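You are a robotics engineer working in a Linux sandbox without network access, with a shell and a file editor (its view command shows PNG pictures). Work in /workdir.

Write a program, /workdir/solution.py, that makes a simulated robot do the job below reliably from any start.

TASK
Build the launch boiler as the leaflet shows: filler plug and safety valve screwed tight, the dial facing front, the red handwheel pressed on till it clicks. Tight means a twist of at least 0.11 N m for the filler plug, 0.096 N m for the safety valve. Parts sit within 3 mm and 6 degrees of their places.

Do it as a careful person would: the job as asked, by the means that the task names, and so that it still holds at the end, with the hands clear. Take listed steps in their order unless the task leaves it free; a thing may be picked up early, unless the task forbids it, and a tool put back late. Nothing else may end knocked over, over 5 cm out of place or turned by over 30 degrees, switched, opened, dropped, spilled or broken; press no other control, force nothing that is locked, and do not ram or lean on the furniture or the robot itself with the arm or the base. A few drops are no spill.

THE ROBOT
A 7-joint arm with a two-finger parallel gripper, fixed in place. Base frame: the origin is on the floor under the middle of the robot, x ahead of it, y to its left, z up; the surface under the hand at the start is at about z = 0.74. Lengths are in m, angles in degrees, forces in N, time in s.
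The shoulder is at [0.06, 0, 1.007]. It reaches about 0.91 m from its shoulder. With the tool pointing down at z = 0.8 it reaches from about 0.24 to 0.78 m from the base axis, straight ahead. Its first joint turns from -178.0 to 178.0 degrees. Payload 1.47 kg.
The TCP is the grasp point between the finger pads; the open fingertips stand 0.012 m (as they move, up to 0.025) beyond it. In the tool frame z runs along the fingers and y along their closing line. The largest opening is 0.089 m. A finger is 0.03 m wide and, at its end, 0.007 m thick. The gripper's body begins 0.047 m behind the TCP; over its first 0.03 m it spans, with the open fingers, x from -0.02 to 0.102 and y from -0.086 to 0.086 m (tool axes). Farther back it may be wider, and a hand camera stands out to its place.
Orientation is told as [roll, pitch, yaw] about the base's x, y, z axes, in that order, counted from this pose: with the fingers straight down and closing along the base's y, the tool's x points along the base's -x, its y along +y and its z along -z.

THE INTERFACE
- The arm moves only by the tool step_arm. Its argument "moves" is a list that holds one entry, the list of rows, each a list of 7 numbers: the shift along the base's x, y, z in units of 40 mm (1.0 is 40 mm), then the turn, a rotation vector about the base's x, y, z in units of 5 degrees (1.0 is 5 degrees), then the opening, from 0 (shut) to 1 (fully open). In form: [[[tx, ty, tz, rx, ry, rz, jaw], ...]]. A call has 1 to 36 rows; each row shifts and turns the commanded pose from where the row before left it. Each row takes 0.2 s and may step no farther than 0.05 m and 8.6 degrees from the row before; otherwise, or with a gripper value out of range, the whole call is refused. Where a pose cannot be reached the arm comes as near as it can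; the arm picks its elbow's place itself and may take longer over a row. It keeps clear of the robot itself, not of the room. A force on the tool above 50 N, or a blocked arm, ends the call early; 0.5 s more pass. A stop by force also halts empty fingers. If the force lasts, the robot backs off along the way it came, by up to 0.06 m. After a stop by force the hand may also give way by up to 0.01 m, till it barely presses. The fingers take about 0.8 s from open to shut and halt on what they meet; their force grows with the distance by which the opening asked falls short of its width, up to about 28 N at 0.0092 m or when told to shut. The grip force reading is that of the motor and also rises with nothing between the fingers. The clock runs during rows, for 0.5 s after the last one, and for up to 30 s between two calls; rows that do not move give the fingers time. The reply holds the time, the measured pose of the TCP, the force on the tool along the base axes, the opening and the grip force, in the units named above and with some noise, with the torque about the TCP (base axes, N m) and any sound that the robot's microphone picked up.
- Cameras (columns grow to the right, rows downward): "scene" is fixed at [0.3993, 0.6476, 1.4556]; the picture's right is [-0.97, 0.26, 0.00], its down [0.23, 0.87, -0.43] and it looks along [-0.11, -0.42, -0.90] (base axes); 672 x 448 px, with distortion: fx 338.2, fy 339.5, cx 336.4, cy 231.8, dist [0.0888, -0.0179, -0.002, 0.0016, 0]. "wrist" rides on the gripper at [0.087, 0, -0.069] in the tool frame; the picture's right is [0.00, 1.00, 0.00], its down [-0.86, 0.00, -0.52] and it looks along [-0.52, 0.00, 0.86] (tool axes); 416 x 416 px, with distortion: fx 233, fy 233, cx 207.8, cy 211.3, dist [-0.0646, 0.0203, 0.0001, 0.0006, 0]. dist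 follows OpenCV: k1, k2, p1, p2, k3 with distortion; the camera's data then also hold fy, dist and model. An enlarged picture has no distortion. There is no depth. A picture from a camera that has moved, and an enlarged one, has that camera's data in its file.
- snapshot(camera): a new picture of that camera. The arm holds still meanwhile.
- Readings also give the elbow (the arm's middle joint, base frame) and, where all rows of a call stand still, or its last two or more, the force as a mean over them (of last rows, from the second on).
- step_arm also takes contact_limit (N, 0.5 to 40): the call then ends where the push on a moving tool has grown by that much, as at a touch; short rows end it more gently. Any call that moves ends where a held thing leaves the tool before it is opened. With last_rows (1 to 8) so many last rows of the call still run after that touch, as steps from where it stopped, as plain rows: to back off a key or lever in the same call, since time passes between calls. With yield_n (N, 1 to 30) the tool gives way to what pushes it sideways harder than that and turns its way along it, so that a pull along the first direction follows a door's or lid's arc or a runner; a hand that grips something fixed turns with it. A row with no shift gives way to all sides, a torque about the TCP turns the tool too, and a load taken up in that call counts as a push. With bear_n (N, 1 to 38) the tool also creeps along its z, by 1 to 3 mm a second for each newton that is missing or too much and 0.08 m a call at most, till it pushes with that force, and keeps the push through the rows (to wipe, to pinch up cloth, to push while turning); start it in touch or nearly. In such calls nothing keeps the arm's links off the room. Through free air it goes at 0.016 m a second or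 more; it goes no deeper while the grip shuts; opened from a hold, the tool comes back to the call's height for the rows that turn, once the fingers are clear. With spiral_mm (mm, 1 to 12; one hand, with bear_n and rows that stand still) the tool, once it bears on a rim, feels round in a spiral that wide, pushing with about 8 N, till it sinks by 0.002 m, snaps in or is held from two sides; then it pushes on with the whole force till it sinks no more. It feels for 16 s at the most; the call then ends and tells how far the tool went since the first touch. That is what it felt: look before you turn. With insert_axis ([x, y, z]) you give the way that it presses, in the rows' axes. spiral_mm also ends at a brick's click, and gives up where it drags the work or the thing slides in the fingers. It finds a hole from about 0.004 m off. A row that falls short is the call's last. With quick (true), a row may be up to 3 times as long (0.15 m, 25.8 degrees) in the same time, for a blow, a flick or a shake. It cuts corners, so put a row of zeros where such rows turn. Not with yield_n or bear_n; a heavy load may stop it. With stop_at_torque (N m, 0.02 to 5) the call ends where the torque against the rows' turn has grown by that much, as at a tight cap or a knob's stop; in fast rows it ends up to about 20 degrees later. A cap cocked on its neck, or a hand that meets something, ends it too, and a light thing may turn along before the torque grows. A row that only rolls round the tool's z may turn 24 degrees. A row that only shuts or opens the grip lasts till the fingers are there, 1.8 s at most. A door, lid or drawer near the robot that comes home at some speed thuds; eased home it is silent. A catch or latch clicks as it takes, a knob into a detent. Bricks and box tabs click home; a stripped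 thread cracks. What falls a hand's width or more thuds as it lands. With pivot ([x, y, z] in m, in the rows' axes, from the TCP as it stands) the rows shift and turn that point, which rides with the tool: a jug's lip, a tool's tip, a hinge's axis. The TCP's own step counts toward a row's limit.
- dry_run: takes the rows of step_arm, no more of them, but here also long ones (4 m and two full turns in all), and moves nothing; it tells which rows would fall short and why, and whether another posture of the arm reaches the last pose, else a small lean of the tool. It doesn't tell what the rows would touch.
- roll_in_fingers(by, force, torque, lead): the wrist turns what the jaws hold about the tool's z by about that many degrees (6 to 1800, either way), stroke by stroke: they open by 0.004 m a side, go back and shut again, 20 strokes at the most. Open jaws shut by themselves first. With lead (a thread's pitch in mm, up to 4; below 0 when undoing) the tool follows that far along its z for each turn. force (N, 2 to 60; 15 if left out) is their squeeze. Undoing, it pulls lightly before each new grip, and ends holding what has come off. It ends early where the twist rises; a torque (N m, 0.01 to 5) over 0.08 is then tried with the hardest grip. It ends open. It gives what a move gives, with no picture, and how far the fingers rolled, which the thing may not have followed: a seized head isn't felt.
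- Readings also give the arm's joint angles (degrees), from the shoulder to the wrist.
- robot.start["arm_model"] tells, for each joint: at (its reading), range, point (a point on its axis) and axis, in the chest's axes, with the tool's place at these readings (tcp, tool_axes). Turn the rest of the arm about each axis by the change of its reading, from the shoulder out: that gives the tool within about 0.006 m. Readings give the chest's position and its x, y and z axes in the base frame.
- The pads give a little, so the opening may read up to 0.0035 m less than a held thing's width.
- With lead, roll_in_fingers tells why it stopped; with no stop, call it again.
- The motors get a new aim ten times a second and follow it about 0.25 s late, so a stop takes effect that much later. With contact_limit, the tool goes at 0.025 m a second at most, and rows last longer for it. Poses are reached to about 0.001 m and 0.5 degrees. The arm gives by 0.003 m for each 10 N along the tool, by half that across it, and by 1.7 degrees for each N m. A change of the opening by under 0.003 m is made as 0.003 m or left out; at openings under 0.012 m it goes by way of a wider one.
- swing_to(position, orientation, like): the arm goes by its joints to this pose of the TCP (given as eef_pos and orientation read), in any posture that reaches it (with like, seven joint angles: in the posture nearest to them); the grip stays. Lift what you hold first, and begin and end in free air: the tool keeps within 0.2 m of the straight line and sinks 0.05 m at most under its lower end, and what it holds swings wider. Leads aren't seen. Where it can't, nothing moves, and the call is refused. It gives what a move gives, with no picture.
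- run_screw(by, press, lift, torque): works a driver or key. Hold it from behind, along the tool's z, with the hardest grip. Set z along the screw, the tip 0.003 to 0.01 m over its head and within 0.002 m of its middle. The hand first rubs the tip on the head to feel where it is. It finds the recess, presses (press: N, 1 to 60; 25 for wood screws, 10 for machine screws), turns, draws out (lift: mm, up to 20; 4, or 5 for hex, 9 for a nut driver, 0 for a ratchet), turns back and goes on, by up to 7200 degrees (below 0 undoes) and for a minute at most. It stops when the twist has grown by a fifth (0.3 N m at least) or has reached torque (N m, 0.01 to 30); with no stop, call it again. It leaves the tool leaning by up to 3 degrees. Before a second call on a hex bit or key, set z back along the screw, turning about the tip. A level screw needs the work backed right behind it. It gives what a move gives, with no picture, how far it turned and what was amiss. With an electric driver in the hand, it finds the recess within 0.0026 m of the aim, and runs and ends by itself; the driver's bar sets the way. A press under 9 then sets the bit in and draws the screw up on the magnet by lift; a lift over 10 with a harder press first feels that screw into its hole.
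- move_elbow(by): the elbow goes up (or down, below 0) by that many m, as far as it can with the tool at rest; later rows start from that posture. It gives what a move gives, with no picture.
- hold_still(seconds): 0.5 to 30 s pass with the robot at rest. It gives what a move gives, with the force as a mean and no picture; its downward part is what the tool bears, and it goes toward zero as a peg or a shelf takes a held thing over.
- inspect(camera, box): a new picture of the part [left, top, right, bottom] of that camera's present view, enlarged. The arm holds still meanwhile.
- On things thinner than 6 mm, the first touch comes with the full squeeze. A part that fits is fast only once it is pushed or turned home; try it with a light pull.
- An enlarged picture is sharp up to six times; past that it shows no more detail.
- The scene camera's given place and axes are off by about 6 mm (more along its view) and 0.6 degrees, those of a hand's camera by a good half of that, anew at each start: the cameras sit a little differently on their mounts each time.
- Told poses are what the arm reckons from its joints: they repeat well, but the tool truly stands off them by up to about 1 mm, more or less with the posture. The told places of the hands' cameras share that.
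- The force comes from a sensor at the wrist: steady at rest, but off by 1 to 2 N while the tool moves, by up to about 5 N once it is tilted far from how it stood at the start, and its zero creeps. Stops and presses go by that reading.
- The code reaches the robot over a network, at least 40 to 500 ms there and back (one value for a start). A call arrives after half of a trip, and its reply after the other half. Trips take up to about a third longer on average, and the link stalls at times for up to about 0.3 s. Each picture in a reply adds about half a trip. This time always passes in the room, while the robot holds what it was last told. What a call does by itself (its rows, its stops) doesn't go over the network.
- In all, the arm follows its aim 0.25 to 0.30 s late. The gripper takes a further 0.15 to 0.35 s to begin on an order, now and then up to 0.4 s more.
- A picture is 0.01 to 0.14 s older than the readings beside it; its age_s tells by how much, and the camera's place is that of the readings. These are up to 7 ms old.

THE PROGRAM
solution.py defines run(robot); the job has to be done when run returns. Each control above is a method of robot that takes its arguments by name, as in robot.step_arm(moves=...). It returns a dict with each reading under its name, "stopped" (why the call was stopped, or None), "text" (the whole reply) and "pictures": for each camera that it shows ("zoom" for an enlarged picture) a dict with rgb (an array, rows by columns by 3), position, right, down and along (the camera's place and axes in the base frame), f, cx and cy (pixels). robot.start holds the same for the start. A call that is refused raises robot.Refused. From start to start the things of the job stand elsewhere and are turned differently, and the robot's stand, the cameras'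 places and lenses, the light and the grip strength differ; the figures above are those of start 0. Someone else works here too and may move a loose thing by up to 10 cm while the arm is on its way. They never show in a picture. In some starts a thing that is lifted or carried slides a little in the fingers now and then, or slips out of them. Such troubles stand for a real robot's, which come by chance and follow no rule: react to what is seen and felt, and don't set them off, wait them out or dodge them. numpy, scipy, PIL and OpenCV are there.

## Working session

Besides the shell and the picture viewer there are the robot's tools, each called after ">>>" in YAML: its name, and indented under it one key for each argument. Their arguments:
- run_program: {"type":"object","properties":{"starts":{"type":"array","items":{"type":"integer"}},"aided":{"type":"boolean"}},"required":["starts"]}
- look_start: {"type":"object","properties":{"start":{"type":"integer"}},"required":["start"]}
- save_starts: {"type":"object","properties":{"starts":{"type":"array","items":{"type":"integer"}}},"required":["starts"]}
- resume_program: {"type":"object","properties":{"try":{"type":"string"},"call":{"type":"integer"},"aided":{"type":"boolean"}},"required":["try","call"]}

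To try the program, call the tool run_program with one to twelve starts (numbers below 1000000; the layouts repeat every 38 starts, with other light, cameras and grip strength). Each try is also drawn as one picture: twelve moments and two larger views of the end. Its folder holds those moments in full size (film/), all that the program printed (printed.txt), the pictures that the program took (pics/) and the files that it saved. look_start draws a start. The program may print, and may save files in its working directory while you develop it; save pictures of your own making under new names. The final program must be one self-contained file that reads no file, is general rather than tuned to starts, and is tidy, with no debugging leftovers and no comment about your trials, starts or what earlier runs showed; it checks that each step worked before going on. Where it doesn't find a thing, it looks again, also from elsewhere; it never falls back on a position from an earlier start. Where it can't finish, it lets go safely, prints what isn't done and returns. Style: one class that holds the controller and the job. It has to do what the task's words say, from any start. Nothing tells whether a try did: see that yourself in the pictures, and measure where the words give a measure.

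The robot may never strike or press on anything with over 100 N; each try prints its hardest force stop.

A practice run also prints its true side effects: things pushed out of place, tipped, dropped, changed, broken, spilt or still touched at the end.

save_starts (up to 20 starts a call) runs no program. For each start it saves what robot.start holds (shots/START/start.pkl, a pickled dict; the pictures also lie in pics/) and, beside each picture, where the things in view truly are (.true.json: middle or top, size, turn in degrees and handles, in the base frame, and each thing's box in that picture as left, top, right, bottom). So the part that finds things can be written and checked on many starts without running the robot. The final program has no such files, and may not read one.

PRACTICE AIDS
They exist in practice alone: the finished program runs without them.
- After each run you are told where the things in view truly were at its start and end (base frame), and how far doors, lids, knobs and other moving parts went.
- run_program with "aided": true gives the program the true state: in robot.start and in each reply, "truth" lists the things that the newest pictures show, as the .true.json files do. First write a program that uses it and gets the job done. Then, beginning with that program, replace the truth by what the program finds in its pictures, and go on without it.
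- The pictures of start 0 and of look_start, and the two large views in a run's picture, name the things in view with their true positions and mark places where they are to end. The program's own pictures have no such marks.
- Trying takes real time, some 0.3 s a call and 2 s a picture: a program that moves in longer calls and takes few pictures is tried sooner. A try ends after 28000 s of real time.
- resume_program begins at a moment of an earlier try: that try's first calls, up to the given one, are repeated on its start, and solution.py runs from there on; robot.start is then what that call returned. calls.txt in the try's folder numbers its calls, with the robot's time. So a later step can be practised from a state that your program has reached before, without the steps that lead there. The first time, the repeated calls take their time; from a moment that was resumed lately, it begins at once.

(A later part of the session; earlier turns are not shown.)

```bash
cd /workdir && cut -c1-200 runs/022_start158/log.txt | grep -v '] lower' | sed -n '151,400p' | grep -v "sits \(burner\|wick\|saddle\)" | head -70; grep -h "touch down" runs/022*/log.txt; grep '] lower' runs/022_start158/log.txt | sed -n '8,9p'
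```

```text
[647 1322s p140] assembly [ 0.2  0.1 -0.5] yaw -0.00 bedplate [ 0.  0. -0.] s0.65 n627
[648 1322s p141] sits shield 1 s0.32 n384 best 0.34 (0.2 -0.2 4.0 | 0.6 0.3 0.0)
the shield 1 does not sit in its place
[654 1335s p144] located shield 1 (-1.6 29.7 83.2 | 134.3 -0.4 180.0) s0.84 i0.62 o0.40 moved 32.6
[654 1335s p144] plan shield 1 via cost 3.3 pitch -105 w4 open 17/17 tip [-21.4  -0.   13.1] lean 29 19
[657 1351s p145] hover (-1.4 29.6 83.2 | 134.3 -0.4 179.9) s0.85 last 0.99
[662 1360s p145] grip w4.0 of 4.0 24.8 [-0.1 -0.3 -1.3] [ 0.3 -0.2]
[666 1368s p146] in hand s0.94 (0.0 0.1 -0.0 | 0.0 -0.0 -0.1)
[689 1404s p149] located shield 1 (74.2 -3.5 52.5 | 89.8 -90.3 -1.0) s0.69 i0.54 o0.53 moved 9.0
[689 1404s p149] plan shield 1 final cost 7.4 pitch -60 w4 open 17/17 tip [-4.3  0.  55.2] lean 32 60
[692 1414s p150] hover (74.0 -3.5 52.2 | 89.8 -90.3 -1.0) s0.67 last 0.49
[700 1426s p150] grip w4.0 of 4.0 24.9 [-0.9 -0.5  1.4] [-0.3 -0.4]
[704 1436s p151] in hand s0.59 (-0.0 0.7 -0.0 | 0.0 0.0 -0.1)
[705 1436s p152] assembly [-0.  -1.4  0.8] yaw -0.02 bedplate [ 0. -0.  0.] s0.66 n73
[737 1476s p152] STUCK (5.4 1.8 4.9 | 0.2 -0.1 0.2) [ 0.4 -0.1  4.7]
[739 1479s p152] travel: no clear way 6.6 [ 58.  39.  14.  94. -59.  90. -39.] 0
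[743 1486s p153] in hand s0.78 (0.0 -0.5 0.0 | -0.0 0.0 0.2)
[744 1486s p154] assembly [-0.1  0.4 -0.4] yaw -0.00 bedplate [-0.  0. -0.] s0.73 n62
[783 1535s p154] STUCK (3.7 1.3 2.9 | 0.5 0.2 -0.2) [-0.7  0.5  5. ]
[787 1540s p155] in hand s0.62 (-0.0 -0.6 3.0 | -0.0 -0.0 0.1)
[788 1540s p156] assembly [-0.2 -0.1 -0.2] yaw -0.01 bedplate [-0. -0. -0.] s0.74 n66
[814 1572s p156] STUCK (4.8 0.7 2.0 | 0.0 0.1 -0.7) [ 0.7 -1.5  5.1]
[818 1577s p157] pitch? s0.62 vs 0.55 (-0.0 -0.1 0.2 | 0.0 11.4 -0.1)
[818 1577s p157] in hand s0.55 (0.0 0.9 3.0 | -0.0 -0.0 0.0)
[819 1577s p158] assembly [ 0.1  0.7 -0.2] yaw 0.00 bedplate [-0.  0. -0.] s0.57 n75
[850 1617s p158] seated (0.4 0.4 2.5 | 0.2 0.4 -0.1) [-0.2  0.2  4.6]
[857 1633s p159] assembly [-0.7  1.1  0.4] yaw -0.01 bedplate [-0.  0.  0.] s0.64 n385
[858 1633s p160] sits shield 1 s0.43 n358 best 0.57 (-2.2 0.0 3.8 | -0.2 6.2 0.7)
[862 1647s p161] assembly [ 0.2 -0.3 -0.5] yaw -0.01 bedplate [ 0. -0. -0.] s0.66 n538
[863 1647s p162] sits shield 1 s0.46 n352 best 0.62 (-2.3 0.2 4.1 | -0.3 5.2 -0.4)
[866 1661s p163] assembly [-0.2  0.5  0.4] yaw -0.01 bedplate [-0.  0.  0.] s0.64 n385
[867 1661s p164] sits shield 1 s0.44 n358 best 0.58 (-2.2 0.1 3.8 | -0.3 6.1 0.6)
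the shield 1 does not sit in its place
[873 1679s p167] located shield 1 (-1.6 30.8 67.5 | 173.7 169.8 0.3) s0.81 i0.87 o0.43 moved 7.9
[873 1679s p167] plan shield 1 via cost 5.9 pitch -128 w4 open 17/17 tip [-11.1   0.    5.1] lean 46 39
[876 1704s p168] hover (-1.7 30.6 67.6 | 173.7 169.1 0.3) s0.83 last 0.98
[884 1717s p168] grip w4.0 of 4.0 24.6 [-0.6  1.4  1.6] [0.3 0.5]
[888 1725s p169] in hand s0.96 (0.0 0.3 -0.1 | 0.5 0.0 0.2)
[910 1757s p172] located shield 1 (69.4 -55.0 72.2 | 90.3 90.6 179.1) s0.79 i0.58 o0.55 moved 11.3
[910 1757s p172] plan shield 1 final cost 4.4 pitch 52 w4 open 17/17 tip [ 5.1  0.  47.8] lean 40 52
[913 1766s p173] hover (69.5 -55.0 72.2 | 90.3 90.6 179.2) s0.79 last 0.85
[921 1778s p173] grip w4.0 of 4.0 25.0 [ 0.5  0.6 -0.5] [-0.4  0.3]
[926 1790s p174] pitch? s0.92 vs 0.66 (0.7 0.2 5.5 | -0.0 26.4 -0.0)
[926 1790s p174] in hand s0.92 (0.7 0.2 5.5 | -0.0 26.4 -0.0)
[927 1790s p175] assembly [-0.3 -0.4  0.2] yaw 0.02 bedplate [ 0. -0.  0.] s0.64 n549
[929 1795s p175] travel: None 5.5 [  10.   25.   28.  109.   18.   54. -110.] [  34.   23.    2.  108.   30.   58. -118.]
[933 1802s p176] in hand s0.88 (0.0 0.0 0.0 | 0.3 0.0 -0.3)
[934 1802s p177] assembly [ 0.4 -0.1  0. ] yaw -0.00 bedplate [0. 0. 0.] s0.68 n557
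[947 1820s p177] seated (-1.7 0.7 1.8 | 0.1 -0.3 -0.1) [-1.   0.7  3. ]
[954 1833s p178] assembly [-0.3  0.7  0.1] yaw -0.00 bedplate [-0.  0.  0.] s0.69 n279
[955 1833s p179] sits shield 1 s0.38 n319 best 0.38 (0.0 0.1 0.8 | -1.5 -0.6 0.8)
[959 1846s p180] assembly [ 0.2 -0.5 -0.3] yaw -0.00 bedplate [ 0. -0. -0.] s0.62 n549
[960 1846s p181] sits shield 1 s0.32 n351 best 0.35 (-0.1 2.3 2.0 | 6.1 -0.5 -0.4)
[963 1849s p182] assembly [ 0.1 -0.  -0.3] yaw 0.01 bedplate [ 0.  0. -0.] s0.64 n549
[964 1849s p183] sits shield 1 s0.34 n350 best 0.36 (-0.0 2.3 2.3 | 5.8 0.1 0.0)
the shield 1 does not sit in its place
the shield 1 could not be put in its place
not done: shield 1, shield 2, barrel, plug, valve, dome, dial, wheel, separator, separator top, bend, funnel, funnel top
[603 1254s p133] lower 0.3,0.4,20.4:0.0,0.0,0.0 -0.1,-0.1,17.0:-0.3,0.2,0.8 0.1,0.1,14.1:-0.6,1.0,2.1 0.2,0.4,13.4:-0.2,0.7,1.6 -0.1,0.7,11.5:-0.6,0.6,1.4 -0.4,0.8,10.1:-0.3,0.5,2.1 -0.2,1.1,9.0:-1.1,1.4,1.9 -0.6,1.0,7.1:-0.5,0.5,1.6 -0.8,1.6,6.0:-0.5,0.3,3.3 -0.7,1.6,6.0:-0.4,0.3,3.2 -0.6,1.7,5.9:-0.5,-0.2,5.3 -0.3,2.1,5.9:-0.7,0.1,5.2 -0.5,2.1,6.0:-0.4,0.2,5.4 -0.9,2.0,5.8:-0.2,0.6,5.4 -0.6,2.2,5.8:-0.3,-0.3,5.0 -0.7,2.0,6.1:0.1,0.0,4.2 -0.8,1.9,5.9:-0.5,-0.1,6.2 -1.1,1.8,6.1:-0.5,0.8,3.7 -1.1,2.2,5.7:-0.5,0.2,6.3 -0.9,2.2,5.7:-0.5,0.2,6.3 -1.3,2.0,5.7:0.5,0.5,4.3 -1.2,1.9,5.7:-0.2,0.2,4.7
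[631 1289s p135] lower 0.2,0.3,20.1:0.0,0.0,0.0 -0.0,0.2,16.9:0.1,0.0,0.2 -0.1,0.1,14.0:0.1,0.1,0.1 -0.0,-0.1,11.1:0.3,-0.2,0.3 0.0,0.2,9.3:-0.4,0.1,1.1 -0.4,0.1,7.1:0.0,0.2,0.7 -0.6,0.6,6.1:-0.5,0.9,2.7 -0.7,0.6,6.0:-0.6,1.1,3.0 -0.6,0.6,6.0:-0.6,0.1,5.3 -0.7,1.1,5.9:-0.2,0.5,5.7 -0.6,1.0,5.9:-0.4,0.5,5.9 -0.4,1.2,5.8:-0.6,0.0,5.7 -1.1,0.2,5.9:0.3,1.0,4.0 -0.3,1.1,5.6:-0.6,-0.2,6.4 -0.2,1.0,5.7:-0.1,0.3,4.5 -0.1,1.0,5.7:-0.1,0.3,4.5 -0.6,0.7,5.7:0.0,-0.2,4.1 -0.7,1.0,5.6:-0.3,0.3,5.6 -0.8,1.1,5.5:-0.3,-0.3,4.6 -0.8,0.6,5.6:0.4,-0.4,4.2
```

View /workdir/runs/022_start158/film.png

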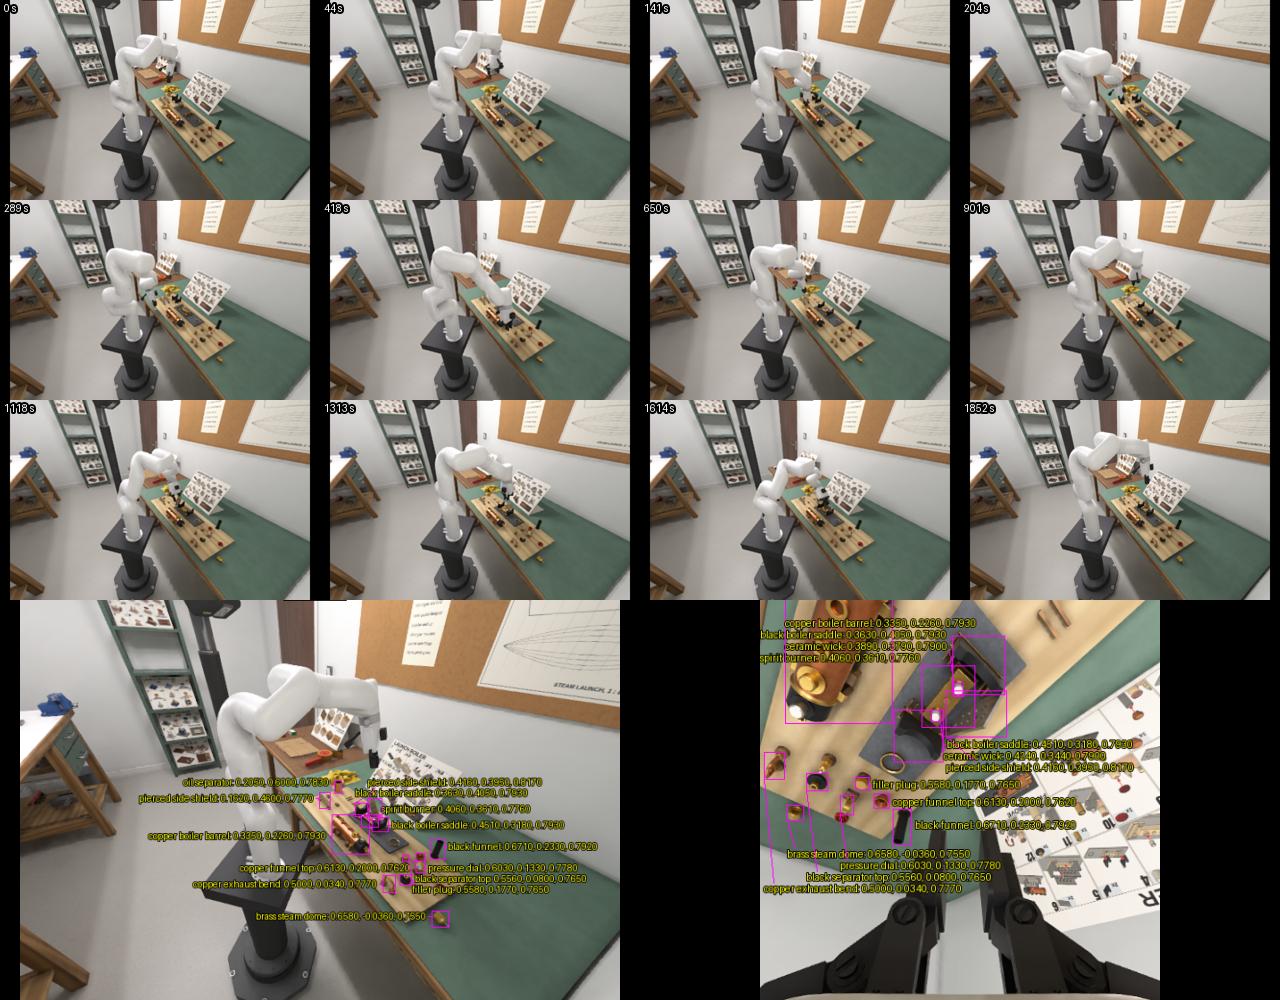

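```bash
cd /workdir && cat > lp.sh <<'EOF'
# lp.sh run 'part' : log from the first drop of a part until it is done
cut -c1-${3:-170} runs/$1/log.txt | grep -v '] lower' | awk -v p="$2" '($0 ~ "DROP "p || $0 ~ "the "p" slipped"){on=1} on{print} ($0 ~ "== done "p){on=0}' | grep -v "] assembly" | awk -v p="$2" '!(/] sits/ && $0 !~ "sits "p)'
EOF
for s in 152 159 161; do echo "--- $s"; sh lp.sh 022_start$s "shield 2"; done
```

```text
--- 152
[354 747s p80] DROP shield 2 (-142.0 -73.4 98.6 | 0.1 0.0 0.6)
[355 748s p80] heard  thud
the shield 2 slipped out of the fingers
[382 798s p90] found shield (-140.1 -73.7 8.4 | 90.0 -94.0 176.0) s0.72 i0.46 o0.19
[388 823s p93] located shield 2 (-139.7 -74.0 8.8 | 89.7 -94.1 175.9) s0.81 i0.50 o0.27 moved 0.7
[388 823s p93] plan shield 2 via cost 4.6 pitch 38 w50 open 63/63 tip [-8.3 -3.9 25. ] lean 30 42
[391 845s p94] hover (-139.9 -73.5 8.3 | 90.0 -94.1 175.9) s0.81 last 0.84
[399 859s p94] grip w50.0 of 50.0 27.0 [ 0.1 -0.3  0.6] [-0.2 -0.7]
[403 868s p95] in hand s0.75 (-0.3 0.1 0.2 | 0.2 -0.1 -0.3)
[426 911s p98] located shield 2 (71.2 -3.1 61.9 | 89.8 -89.6 179.6) s0.84 i0.70 o0.50 moved 1.6
[426 911s p98] plan shield 2 final cost 5.6 pitch 60 w4 open 17/17 tip [ 4.3 -0.  55.2] lean 32 60
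[429 922s p99] hover (71.5 -3.3 62.0 | 89.9 -89.7 179.8) s0.85 last 1.00
[435 934s p99] grip w4.0 of 4.0 24.4 [ 0.5 -0.1  0.1] [-0.3  0.1]
[439 944s p100] in hand s0.90 (0.0 -0.1 -0.0 | 0.0 0.0 -0.0)
[455 969s p101] seated (1.0 -0.2 -0.1 | -0.3 -0.2 -0.4) [-0.5 -1.1  3.9]
[464 986s p103] sits shield 2 s0.71 n384 best 0.71 (-0.0 0.0 -0.0 | -0.0 0.0 0.1)
[464 986s p103] == done shield 2 cpu 124
--- 159
[406 768s p95] DROP shield 2 (-244.9 -102.5 63.4 | 0.1 1.0 -179.8)
the shield 2 slipped out of the fingers
[432 811s p105] found shield (-238.2 -102.7 5.6 | 7.1 -178.9 -0.1) s0.93 i0.74 o0.23
[437 827s p108] located shield 2 (-238.2 -102.8 6.1 | 7.1 -179.8 -179.9) s0.87 i0.66 o0.28 moved 0.5
[437 827s p108] plan shield 2 final cost 0.9 pitch -8 w4 open 17/17 tip [ 2.5  0.  28.7] lean 0 7
[440 837s p109] hover (-238.1 -102.5 6.1 | 7.2 179.7 180.0) s0.88 last 0.98
[448 849s p109] grip w4.0 of 4.0 25.7 [-1.6  0.6 -0.1] [0.1 0.2]
[452 857s p110] in hand s0.95 (-0.1 -0.2 -0.1 | -0.1 0.0 0.2)
[468 878s p111] seated (0.3 0.8 -0.1 | -0.1 -0.3 -0.2) [-0.6 -0.3  2.9]
[477 896s p113] sits shield 2 s0.76 n384 best 0.76 (-0.1 -0.1 -0.1 | -0.1 -0.2 0.2)
[477 896s p113] == done shield 2 cpu 115
--- 161
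[383 715s p88] DROP shield 2 (-195.3 -87.8 99.0 | 0.5 -158.0 -0.1)
the shield 2 slipped out of the fingers
[410 762s p98] found shield (-325.8 -127.5 5.0 | 89.6 91.7 -178.4) s0.76 i0.63 o0.19
[416 784s p101] located shield 2 (-325.4 -127.3 4.3 | 86.0 93.0 1.7) s0.73 i0.61 o0.24 moved 0.9
[416 784s p101] plan shield 2 via cost 4.7 pitch 45 w50 open 63/63 tip [ 4.1 -4.1 25. ] lean 27 34
[419 804s p102] hover (-325.3 -127.1 4.7 | 86.0 93.0 1.7) s0.72 last 0.75
[427 816s p102] grip w50.1 of 50.0 27.9 [-0.5  0.3  1.2] [ 0.1 -0.3]
[432 830s p103] in hand s0.74 (-0.0 -0.5 0.9 | -0.7 -0.0 0.0)
[456 867s p106] located shield 2 (75.1 -2.8 62.2 | 90.0 -95.1 174.8) s0.81 i0.65 o0.51 moved 0.4
[456 867s p106] plan shield 2 final cost 5.8 pitch 60 w4 open 17/17 tip [ 5.8  0.  52.6] lean 33 60
[459 881s p107] hover (74.2 -2.8 61.6 | 90.0 -95.4 174.7) s0.80 last 0.91
[465 891s p107] grip w3.9 of 4.0 26.3 [-0.3 -0.1  0.7] [-0.1  0.3]
[470 906s p108] in hand s0.95 (0.0 -0.6 -0.1 | -0.0 0.0 0.5)
[484 924s p109] seated (0.4 -1.1 -0.2 | -0.1 0.2 -0.4) [ 0.2 -0.4  2.9]
[492 934s p111] sits shield 2 s0.76 n384 best 0.76 (-0.1 0.0 -0.4 | 0.0 -0.0 0.3)
[492 934s p111] == done shield 2 cpu 133
```

```bash
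cd /workdir && sh lp.sh 022_start157 dial | head -70; echo; sh lp.sh 022_start160 "wick 1" | head -24
```

```text
[784 1762s p159] DROP dial (99.4 -12.0 137.4 | 0.7 -90.2 -0.5)
[785 1763s p159] heard  thud
the dial slipped out of the fingers
[877 1898s p196] found dial (197.8 -221.0 5.2 | 89.4 108.8 -161.1) s0.69 i0.74 o0.03
[884 1940s p199] located dial (197.6 -220.7 6.1 | 89.5 109.1 -160.9) s0.94 i0.92 o0.03 moved 1.0
[884 1940s p199] push (189.1 -240.2 26.5 | 180.0 -172.0 -89.9) (189.1 -200.2 26.5 | 180.0 -172.0 -89.9)
[908 2038s p202] found dial (207.1 -187.8 6.1 | 89.8 134.6 -135.4) s0.70 i0.94 o0.04
[914 2070s p205] located dial (207.0 -188.2 6.2 | 89.7 134.6 -135.4) s0.93 i0.95 o0.05 moved 0.5
[914 2070s p205] push (188.8 -209.3 26.5 | 180.0 -172.0 -89.9) (188.7 -189.3 26.5 | 180.0 -172.0 -89.9)
[935 2156s p208] found dial (212.1 -176.2 5.2 | 89.1 147.6 -122.4) s0.69 i0.77 o0.05
[941 2192s p211] located dial (211.9 -176.7 6.4 | 89.9 147.2 -122.8) s0.94 i0.96 o0.05 moved 0.9
[941 2192s p211] push (200.4 -201.4 26.6 | 180.0 -172.0 -74.9) (195.2 -182.1 26.6 | 180.0 -172.0 -74.9)
[965 2281s p214] found dial (212.9 -161.4 5.7 | 89.5 161.3 -108.7) s0.71 i0.74 o0.04
[971 2315s p217] located dial (212.9 -162.1 6.4 | 89.9 161.1 -108.9) s0.95 i0.97 o0.05 moved 0.7
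[971 2315s p217] push (208.6 -188.6 26.7 | 180.0 -172.0 -59.9) (198.6 -171.3 26.7 | 180.0 -172.0 -59.9)
[994 2404s p220] found dial (210.9 -148.7 6.3 | 90.1 173.6 -96.4) s0.70 i0.76 o0.05
[999 2433s p223] located dial (210.7 -148.8 6.4 | 89.8 173.8 -96.2) s0.93 i0.96 o0.05 moved 0.3
[999 2433s p223] push (213.8 -175.0 26.6 | 180.0 -172.0 -44.9) (199.7 -160.8 26.6 | 180.0 -172.0 -44.9)
[1022 2517s p226] found dial (204.6 -135.1 6.1 | 90.0 -172.9 -82.9) s0.70 i0.96 o0.04
[1027 2548s p229] located dial (204.6 -135.2 6.3 | 90.0 -172.7 -82.7) s0.92 i0.97 o0.05 moved 0.2
[1027 2548s p229] push (142.4 -117.5 26.4 | 180.0 -172.0 150.1) (159.8 -127.5 26.4 | 180.0 -172.0 150.1)
[1048 2617s p232] found dial (217.9 -141.9 5.9 | 89.7 -172.2 -82.3) s0.71 i0.96 o0.04
[1053 2640s p235] located dial (217.8 -142.2 6.6 | 89.9 -172.0 -82.0) s0.91 i0.97 o0.05 moved 0.7
[1053 2640s p235] push (227.8 -166.4 26.7 | 180.0 -172.0 -29.9) (210.4 -156.4 26.7 | 180.0 -172.0 -29.9)
[1074 2726s p238] found dial (207.1 -129.2 6.0 | 90.4 -157.0 -67.0) s0.66 i0.78 o0.04
[1080 2753s p241] located dial (207.1 -129.6 6.4 | 90.0 -157.1 -67.1) s0.93 i0.97 o0.04 moved 0.7
[1080 2753s p241] push (223.0 -150.3 26.5 | 180.0 -172.0 -14.9) (203.6 -145.2 26.5 | 180.0 -172.0 -14.9)
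[1103 2838s p244] found dial (194.5 -120.5 6.4 | 90.5 -143.4 -53.4) s0.70 i0.75 o0.03
[1108 2863s p247] located dial (194.1 -121.1 6.5 | 89.9 -143.3 -53.3) s0.92 i0.97 o0.04 moved 0.8
[1108 2863s p247] push (140.8 -117.9 26.7 | 180.0 -172.0 150.1) (158.1 -127.8 26.7 | 180.0 -172.0 150.1)
[1129 2932s p250] found dial (203.5 -125.4 5.9 | 89.8 -136.4 -46.4) s0.70 i0.79 o0.04
[1135 2958s p253] located dial (203.1 -125.7 6.3 | 89.7 -136.1 -46.1) s0.92 i0.97 o0.04 moved 0.6
[1135 2958s p253] push (210.5 -158.8 26.6 | 180.0 -172.0 -29.9) (193.2 -148.8 26.6 | 180.0 -172.0 -29.9)
[1158 3043s p256] found dial (187.2 -118.3 6.3 | 90.0 -136.8 -46.8) s0.72 i0.96 o0.04
[1163 3071s p259] located dial (187.0 -118.8 6.2 | 89.7 -136.8 -46.8) s0.92 i0.97 o0.04 moved 0.6
[1163 3071s p259] push (130.3 -126.6 26.5 | 180.0 -172.0 165.1) (149.7 -131.7 26.5 | 180.0 -172.0 165.1)
[1184 3139s p262] found dial (198.6 -123.0 6.6 | 90.5 -133.6 -43.6) s0.71 i0.95 o0.04
[1189 3165s p265] located dial (198.2 -123.3 6.5 | 89.8 -133.3 -43.3) s0.91 i0.97 o0.04 moved 0.5
[1189 3165s p265] push (204.1 -165.9 26.8 | 180.0 -172.0 -44.9) (190.0 -151.8 26.8 | 180.0 -172.0 -44.9)
the dial could not be put in its place
not done: dial, wheel, separator, separator top, bend, funnel, funnel top

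[136 263s p40] DROP wick 1 (-37.4 -13.9 137.6 | 0.6 45.3 -34.8)
[137 264s p40] heard  thud
the wick 1 slipped out of the fingers
[159 308s p45] found wick (-61.8 1.5 18.9 | 93.3 -92.4 -5.7) s0.57 i0.61 o0.00
[165 326s p48] located wick 1 (-61.9 -14.7 23.6 | 89.0 89.9 -1.1) s0.74 i0.70 o0.03 moved 5.3
[165 326s p48] push (-62.0 19.6 49.4 | 180.0 179.8 90.1) (-61.9 -0.4 49.4 | 180.0 179.8 90.1)
[187 398s p51] found wick (-62.4 -14.4 19.3 | 96.0 88.8 -7.9) s0.63 i0.63 o0.00
[192 410s p54] located wick 1 (-61.9 -14.9 23.5 | 88.9 89.9 1.2) s0.73 i0.72 o0.03 moved 5.2
[192 410s p54] push (-61.9 19.4 49.3 | 180.0 179.8 90.1) (-61.9 -0.6 49.3 | 180.0 179.8 90.1)
[213 480s p57] found wick (-62.7 -14.2 19.7 | 98.5 87.7 -11.7) s0.61 i0.61 o0.00
[218 493s p60] located wick 1 (-62.1 -15.0 19.3 | 93.0 90.5 -2.8) s0.72 i0.70 o0.04 moved 0.8
[218 493s p60] push (-66.0 10.6 49.0 | 155.0 -179.9 -179.9) (-65.9 -9.4 49.0 | 155.0 -179.9 -179.9)
[237 550s p63] found wick (-62.1 -30.0 18.7 | 84.8 90.9 6.0) s0.62 i0.67 o0.11
[242 563s p66] located wick 1 (-62.2 -30.4 19.2 | 90.0 90.1 0.2) s0.76 i0.70 o0.00 moved 0.4
there is no grip for the wick 1
[248 603s p69] located wick 1 (-61.9 -30.2 23.6 | 88.8 89.8 -1.5) s0.75 i0.70 o0.03 moved 4.5
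[248 603s p69] push (-61.8 -48.5 49.4 | 180.0 179.8 -89.9) (-61.8 -28.5 49.4 | 180.0 179.8 -89.9)
[269 672s p72] found wick (-62.1 -29.7 17.4 | 86.3 91.4 5.9) s0.59 i0.67 o0.00
[274 686s p75] located wick 1 (-61.7 -14.2 23.4 | 90.8 -90.3 0.6) s0.80 i0.71 o0.03 moved 5.5
[274 686s p75] push (-61.7 -48.5 49.0 | 180.0 179.8 -89.9) (-61.7 -28.5 49.0 | 180.0 179.8 -89.9)
[295 751s p78] found wick (-62.3 -29.6 18.1 | 88.5 89.4 0.7) s0.55 i0.64 o0.00
[300 764s p81] located wick 1 (-61.8 -29.8 23.3 | 89.0 89.6 0.5) s0.74 i0.69 o0.03 moved 5.2
[300 764s p81] push (-61.7 -48.1 49.1 | 180.0 179.8 -89.9) (-61.8 -28.1 49.1 | 180.0 179.8 -89.9)
[321 830s p84] found wick (-61.5 -13.5 18.3 | 91.8 -92.1 -3.9) s0.58 i0.68 o0.07
```

```bash
cd /workdir && cut -c1-170 runs/022_start159/log.txt | grep -v '] lower' | awk '/== done barrel/{on=1} on' | grep -v "] assembly\|] sits" | head -90
```

```text
[529 989s p121] == done barrel cpu 121
[535 1009s p124] located plug (220.3 -0.0 10.8 | 89.2 129.6 40.4) s0.92 i0.74 o0.06 moved 1.5
[535 1009s p124] plan plug via cost 11.8 pitch 90 w22 open 35/35 tip [-4.  0. 11.] lean 15 70
[538 1021s p125] hover (220.9 0.0 11.0 | 90.0 129.1 39.1) s0.92 last 1.00
[541 1025s p125] stopped: stopped in row 4: the force on the tool changed by as much as was asked; the commanded pose now lies on the row's line, as far along as the tool
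[542 1027s p125] stopped: stopped in row 4: the force on the tool changed by as much as was asked; the commanded pose now lies on the row's line, as far along as the tool
the fingers met something on the way to the plug
[549 1051s p128] located plug (220.2 0.2 10.9 | 89.0 129.6 40.9) s0.91 i0.74 o0.06 moved 0.9
[549 1051s p128] plan plug via cost 2.7 pitch 82 w22 open 35/35 tip [-4.2  0.   0.4] lean 6 8
[553 1083s p129] hover (220.0 -0.0 10.8 | 89.3 129.4 40.2) s0.93 last 0.96
[561 1095s p129] grip w21.6 of 22.0 27.9 [-0.2 -0.2 -0.4] [-0.   0.5]
[564 1100s p129] DROP plug (201.4 -1.5 99.2 | 88.6 128.9 -50.7)
the plug slipped out of the fingers
[566 1104s p129] heard  thud, thud
[607 1145s p151] found plug (238.8 -92.2 -12.4 | 2.4 171.9 90.2) s0.60 i0.60 o0.11
[613 1165s p154] located plug (237.4 -95.7 32.3 | 173.5 89.6 -90.9) s0.55 i0.61 o0.13 moved 22.9
[613 1165s p154] plan plug via cost 5.5 pitch 142 w22 open 35/35 tip [ 4.8  0.  21.2] lean 32 52
[616 1184s p155] hover (237.6 -95.5 32.1 | 174.4 83.9 -90.9) s0.49 last 0.34
the plug is no longer there
[632 1209s p158] found plug (244.5 -92.1 -3.1 | 30.7 -177.4 90.5) s0.56 i0.58 o0.17
[638 1230s p161] located plug (235.2 -94.5 23.9 | 159.9 33.2 148.6) s0.63 i0.61 o0.20 moved 7.2
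[638 1230s p161] plan plug via cost 6.5 pitch 150 w22 open 35/35 tip [ 8.3  0.  20.6] lean 12 60
[641 1253s p162] hover (235.2 -94.4 23.8 | 160.2 31.7 148.5) s0.50 last 0.30
the plug is no longer there
[653 1277s p165] found plug (278.8 -166.8 -13.5 | 3.4 144.4 90.0) s0.75 i0.38 o0.05
[659 1298s p168] located plug (277.9 -165.0 13.1 | 159.0 -3.4 146.3) s0.56 i0.33 o0.06 moved 6.5
[699 1343s p180] found plug (67.1 -127.2 -7.5 | 32.5 93.3 91.3) s0.42 i0.40 o0.13
[706 1383s p183] located plug (78.1 -117.1 15.2 | 83.6 -175.4 94.4) s0.47 i0.33 o0.13 moved 15.0
[746 1428s p195] found plug (-1.2 -120.6 -8.7 | 6.5 153.8 90.3) s0.46 i0.36 o0.11
[752 1459s p198] located plug (3.8 -117.6 -11.2 | 26.5 -168.8 92.5) s0.54 i0.33 o0.13 moved 4.1
[802 1500s p210] found plug (78.0 -167.1 8.6 | 73.2 166.6 81.6) s0.47 i0.42 o0.13
[808 1528s p213] located plug (82.3 -171.2 4.3 | 87.9 178.2 88.2) s0.49 i0.39 o0.20 moved 10.0
[808 1528s p213] push (60.4 -265.9 93.8 | 112.0 -75.0 105.0) (99.0 -255.6 93.8 | 112.0 -75.0 105.0)
[829 1580s p216] found plug (237.1 -93.7 20.4 | 171.3 78.1 -105.2) s0.55 i0.72 o0.20
[835 1600s p219] located plug (235.4 -93.4 20.1 | 172.2 48.5 -105.4) s0.58 i0.59 o0.14 moved 1.2
there is no grip for the plug
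[841 1642s p222] located plug (235.7 -93.1 18.8 | 172.7 60.7 -105.7) s0.60 i0.61 o0.15 moved 1.4
there is no grip for the plug
[847 1667s p225] located plug (231.8 -92.1 22.4 | 163.9 -2.8 85.4) s0.59 i0.57 o0.14 moved 4.3
[847 1667s p225] plan plug via cost 7.8 pitch 158 w22 open 35/35 tip [ 9.5  0.  19.4] lean 8 68
[851 1689s p226] hover (231.8 -92.1 22.3 | 164.0 -4.4 85.3) s0.48 last 0.44
[858 1699s p226] grip w18.0 of 22.0 19.6 [-2.1  0.3  1.6] [0.2 0.2]
the fingers missed the plug
[867 1719s p229] located plug (234.5 -92.5 19.0 | 155.7 4.4 -21.2) s0.59 i0.54 o0.15 moved 6.2
there is no grip for the plug
[874 1758s p232] located plug (233.4 -92.0 14.5 | 154.2 7.3 -21.3) s0.58 i0.58 o0.19 moved 4.5
there is no grip for the plug
[881 1791s p235] located plug (234.3 -92.6 14.3 | 157.6 18.8 -19.9) s0.65 i0.58 o0.18 moved 0.6
there is no grip for the plug
[888 1822s p238] located plug (242.5 -89.5 25.8 | 153.6 -149.7 129.1) s0.61 i0.56 o0.07 moved 11.8
[888 1822s p238] plan plug via cost 6.5 pitch 135 w22 open 35/35 tip [ 5.4 -0.  22.5] lean 19 45
[891 1840s p239] hover (242.3 -89.7 26.5 | 153.9 -149.4 129.2) s0.64 last 0.75
[899 1852s p239] grip w18.4 of 22.0 21.0 [ 0.  -0.8 -0.7] [0.5 0.2]
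the fingers missed the plug
[908 1874s p242] located plug (236.9 -88.6 24.1 | 157.1 -64.2 -56.6) s0.57 i0.60 o0.17 moved 2.8
[908 1874s p242] plan plug via cost 6.8 pitch 135 w22 open 35/35 tip [ 2.6  0.  19.7] lean 22 45
[912 1897s p243] hover (237.2 -88.4 24.0 | 157.8 -64.4 -56.7) s0.49 last 0.29
the plug is no longer there
the plug could not be put in its place
not done: plug, valve, dome, dial, wheel, separator, separator top, bend, funnel, funnel top
```

```bash
cd /workdir && sh lp.sh 022_start154 barrel | head -60; sh lp.sh 022_start153 bend | head -70
```

```text
the barrel slipped out of the fingers
[469 904s p109] found barrel (29.9 -146.0 34.1 | 168.4 90.3 0.0) s0.62 i0.65 o0.01
[475 926s p112] located barrel (29.7 -146.3 34.4 | 168.7 90.9 0.1) s0.58 i0.67 o0.01 moved 0.5
[475 926s p112] plan barrel via cost 15.0 pitch -158 w54 open 67/60 tip [-4.4  0.4  0.4] lean 40 67
[479 947s p113] hover (30.2 -145.6 34.1 | 168.7 89.6 -0.0) s0.54 last 0.49
[481 952s p113] stopped: stopped in row 14: the force on the tool changed by as much as was asked; the commanded pose now lies on the row's line, as far along as the tool
[482 953s p113] stopped: stopped in row 4: the force on the tool changed by as much as was asked; the commanded pose now lies on the row's line, as far along as the tool 
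the fingers met something on the way to the barrel
[489 971s p116] located barrel (30.4 -146.0 33.5 | 0.3 -74.2 -0.1) s0.68 i0.76 o0.01 moved 12.3
[489 971s p116] plan barrel final cost 1.5 pitch -8 w54 open 67/67 tip [15.4  0.  -5. ] lean 7 8
[492 980s p117] hover (30.5 -145.8 33.9 | 0.2 -77.9 -0.1) s0.70 last 0.75
[498 991s p117] grip w54.0 of 54.0 23.7 [0.5 0.5 0.3] [ 0.3 -0.1]
[501 996s p117] DROP barrel (30.4 -145.1 121.4 | 0.6 -79.7 -0.0)
the barrel slipped out of the fingers
[530 1047s p128] found barrel (30.5 -145.7 33.7 | 176.3 90.8 0.5) s0.57 i0.66 o0.02
[536 1069s p131] located barrel (31.2 -145.6 32.0 | 174.9 84.5 0.4) s0.59 i0.68 o0.01 moved 1.8
there is no grip for the barrel
[543 1104s p134] located barrel (31.0 -145.9 33.5 | 0.2 -57.1 0.5) s0.70 i0.74 o0.01 moved 16.3
[543 1104s p134] plan barrel final cost 1.7 pitch 0 w54 open 67/67 tip [13.8  0.  -6. ] lean 0 0
[546 1112s p135] hover (31.3 -145.8 33.8 | 0.1 -66.5 0.5) s0.70 last 0.71
[554 1125s p135] grip w54.0 of 54.0 23.7 [-2.  -2.1  1.8] [ 0.  -0.4]
[558 1132s p136] pitch? s0.77 vs 0.73 (-0.4 -0.1 -0.7 | -0.0 0.1 0.2)
[558 1132s p136] in hand s0.73 (-0.2 -0.1 -0.5 | 0.0 0.1 0.2)
[576 1158s p137] seated (-0.5 -0.0 1.0 | 0.2 -0.2 0.1) [ 0.  -0.4  3.9]
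[585 1176s p139] sits barrel s0.71 n655 best 0.71 (0.2 0.0 0.1 | -0.5 -0.1 0.0)
[585 1176s p139] == done barrel cpu 157
[1170 2437s p252] DROP bend (298.1 -166.9 44.8 | 0.7 -146.0 0.2)
the bend slipped out of the fingers
[1217 2501s p281] found bend (297.2 -165.6 -0.6 | 0.8 170.6 179.4) s0.66 i0.72 o0.04
[1223 2524s p284] located bend (296.9 -165.5 0.4 | 0.8 -45.8 179.6) s0.87 i0.77 o0.04 moved 1.1
[1223 2524s p284] plan bend final cost 1.0 pitch 8 w6 open 19/19 tip [-3.2  0.  23.6] lean 7 8
[1227 2536s p285] hover (296.5 -165.6 0.9 | 0.9 -48.5 179.6) s0.86 last 0.85
[1235 2549s p285] grip w5.6 of 6.0 26.9 [0.9 0.1 0.3] [-0.   0.1]
[1240 2562s p286] pitch? s0.91 vs 0.77 (0.7 -0.1 7.3 | -0.0 -15.6 0.1)
[1240 2562s p286] in hand s0.91 (0.7 -0.1 7.3 | -0.0 -15.6 0.1)
[1243 2566s p288] pitch? s0.94 vs 0.83 (0.3 -0.2 6.3 | 0.0 -2.2 0.2)
[1243 2566s p288] in hand s0.94 (0.3 -0.2 6.3 | 0.0 -2.2 0.2)
[1246 2569s p290] pitch? s0.93 vs 0.80 (0.1 0.0 0.5 | -0.2 -1.3 0.3)
[1246 2569s p290] in hand s0.93 (0.1 0.0 0.5 | -0.2 -1.3 0.3)
[1259 2588s p291] seated (0.6 0.6 -0.6 | 0.3 0.5 0.4) [ 0.1 -0.4  2.9]
[1267 2601s p293] sits bend s0.35 n189 best 0.37 (-0.1 -2.2 3.7 | -6.0 -0.2 -0.5)
[1272 2616s p295] sits bend s0.37 n179 best 0.38 (-2.2 0.1 3.6 | -0.5 6.1 0.2)
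[1277 2630s p297] sits bend s0.33 n189 best 0.37 (2.6 -0.0 1.6 | 0.8 -5.6 -0.2)
the bend does not sit in its place
[1283 2648s p300] located bend (135.3 2.6 82.1 | 6.6 -8.8 -1.3) s0.55 i0.65 o0.07 moved 2.4
[1283 2648s p300] plan bend final cost 1.0 pitch -8 w6 open 19/19 tip [ 3.6  0.  20.6] lean 1 8
[1286 2654s p301] hover (135.3 1.9 82.3 | 6.7 -2.1 -2.1) s0.56 last 0.60
[1291 2663s p301] grip w11.2 of 6.0 27.9 [0.3 0.4 0.3] [0.2 0.1]
the fingers missed the bend
[1300 2690s p304] located bend (128.9 3.1 88.9 | 14.4 -9.1 0.1) s0.64 i0.69 o0.02 moved 6.8
[1300 2690s p304] plan bend final cost 1.1 pitch -15 w6 open 19/19 tip [ 3.1  0.  24.8] lean 2 15
[1304 2706s p305] hover (128.9 2.8 89.1 | 14.1 -7.3 -0.2) s0.67 last 0.78
[1310 2716s p305] grip w5.6 of 6.0 26.5 [0.7 0.6 0.2] [0.  0.4]
[1314 2721s p306] pitch? s0.94 vs 0.51 (-0.9 0.1 6.1 | -0.1 -12.1 -0.0)
[1314 2721s p306] in hand s0.94 (-0.9 0.1 6.1 | -0.1 -12.1 -0.0)
[1317 2724s p308] in hand s0.91 (0.0 0.0 0.0 | 0.0 0.0 -0.0)
[1332 2745s p309] seated (0.5 0.1 -2.5 | -0.1 0.3 0.1) [-0.7 -0.2  5. ]
[1340 2754s p311] sits bend s0.47 n186 best 0.61 (0.3 0.4 5.0 | -2.7 1.6 0.1)
[1345 2768s p313] sits bend s0.43 n179 best 0.43 (0.2 -0.3 -0.1 | 2.0 1.4 0.8)
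[1349 2771s p315] sits bend s0.49 n179 best 0.49 (0.2 -0.3 -0.1 | 1.9 1.3 0.8)
[1349 2771s p315] == done bend cpu 280
```

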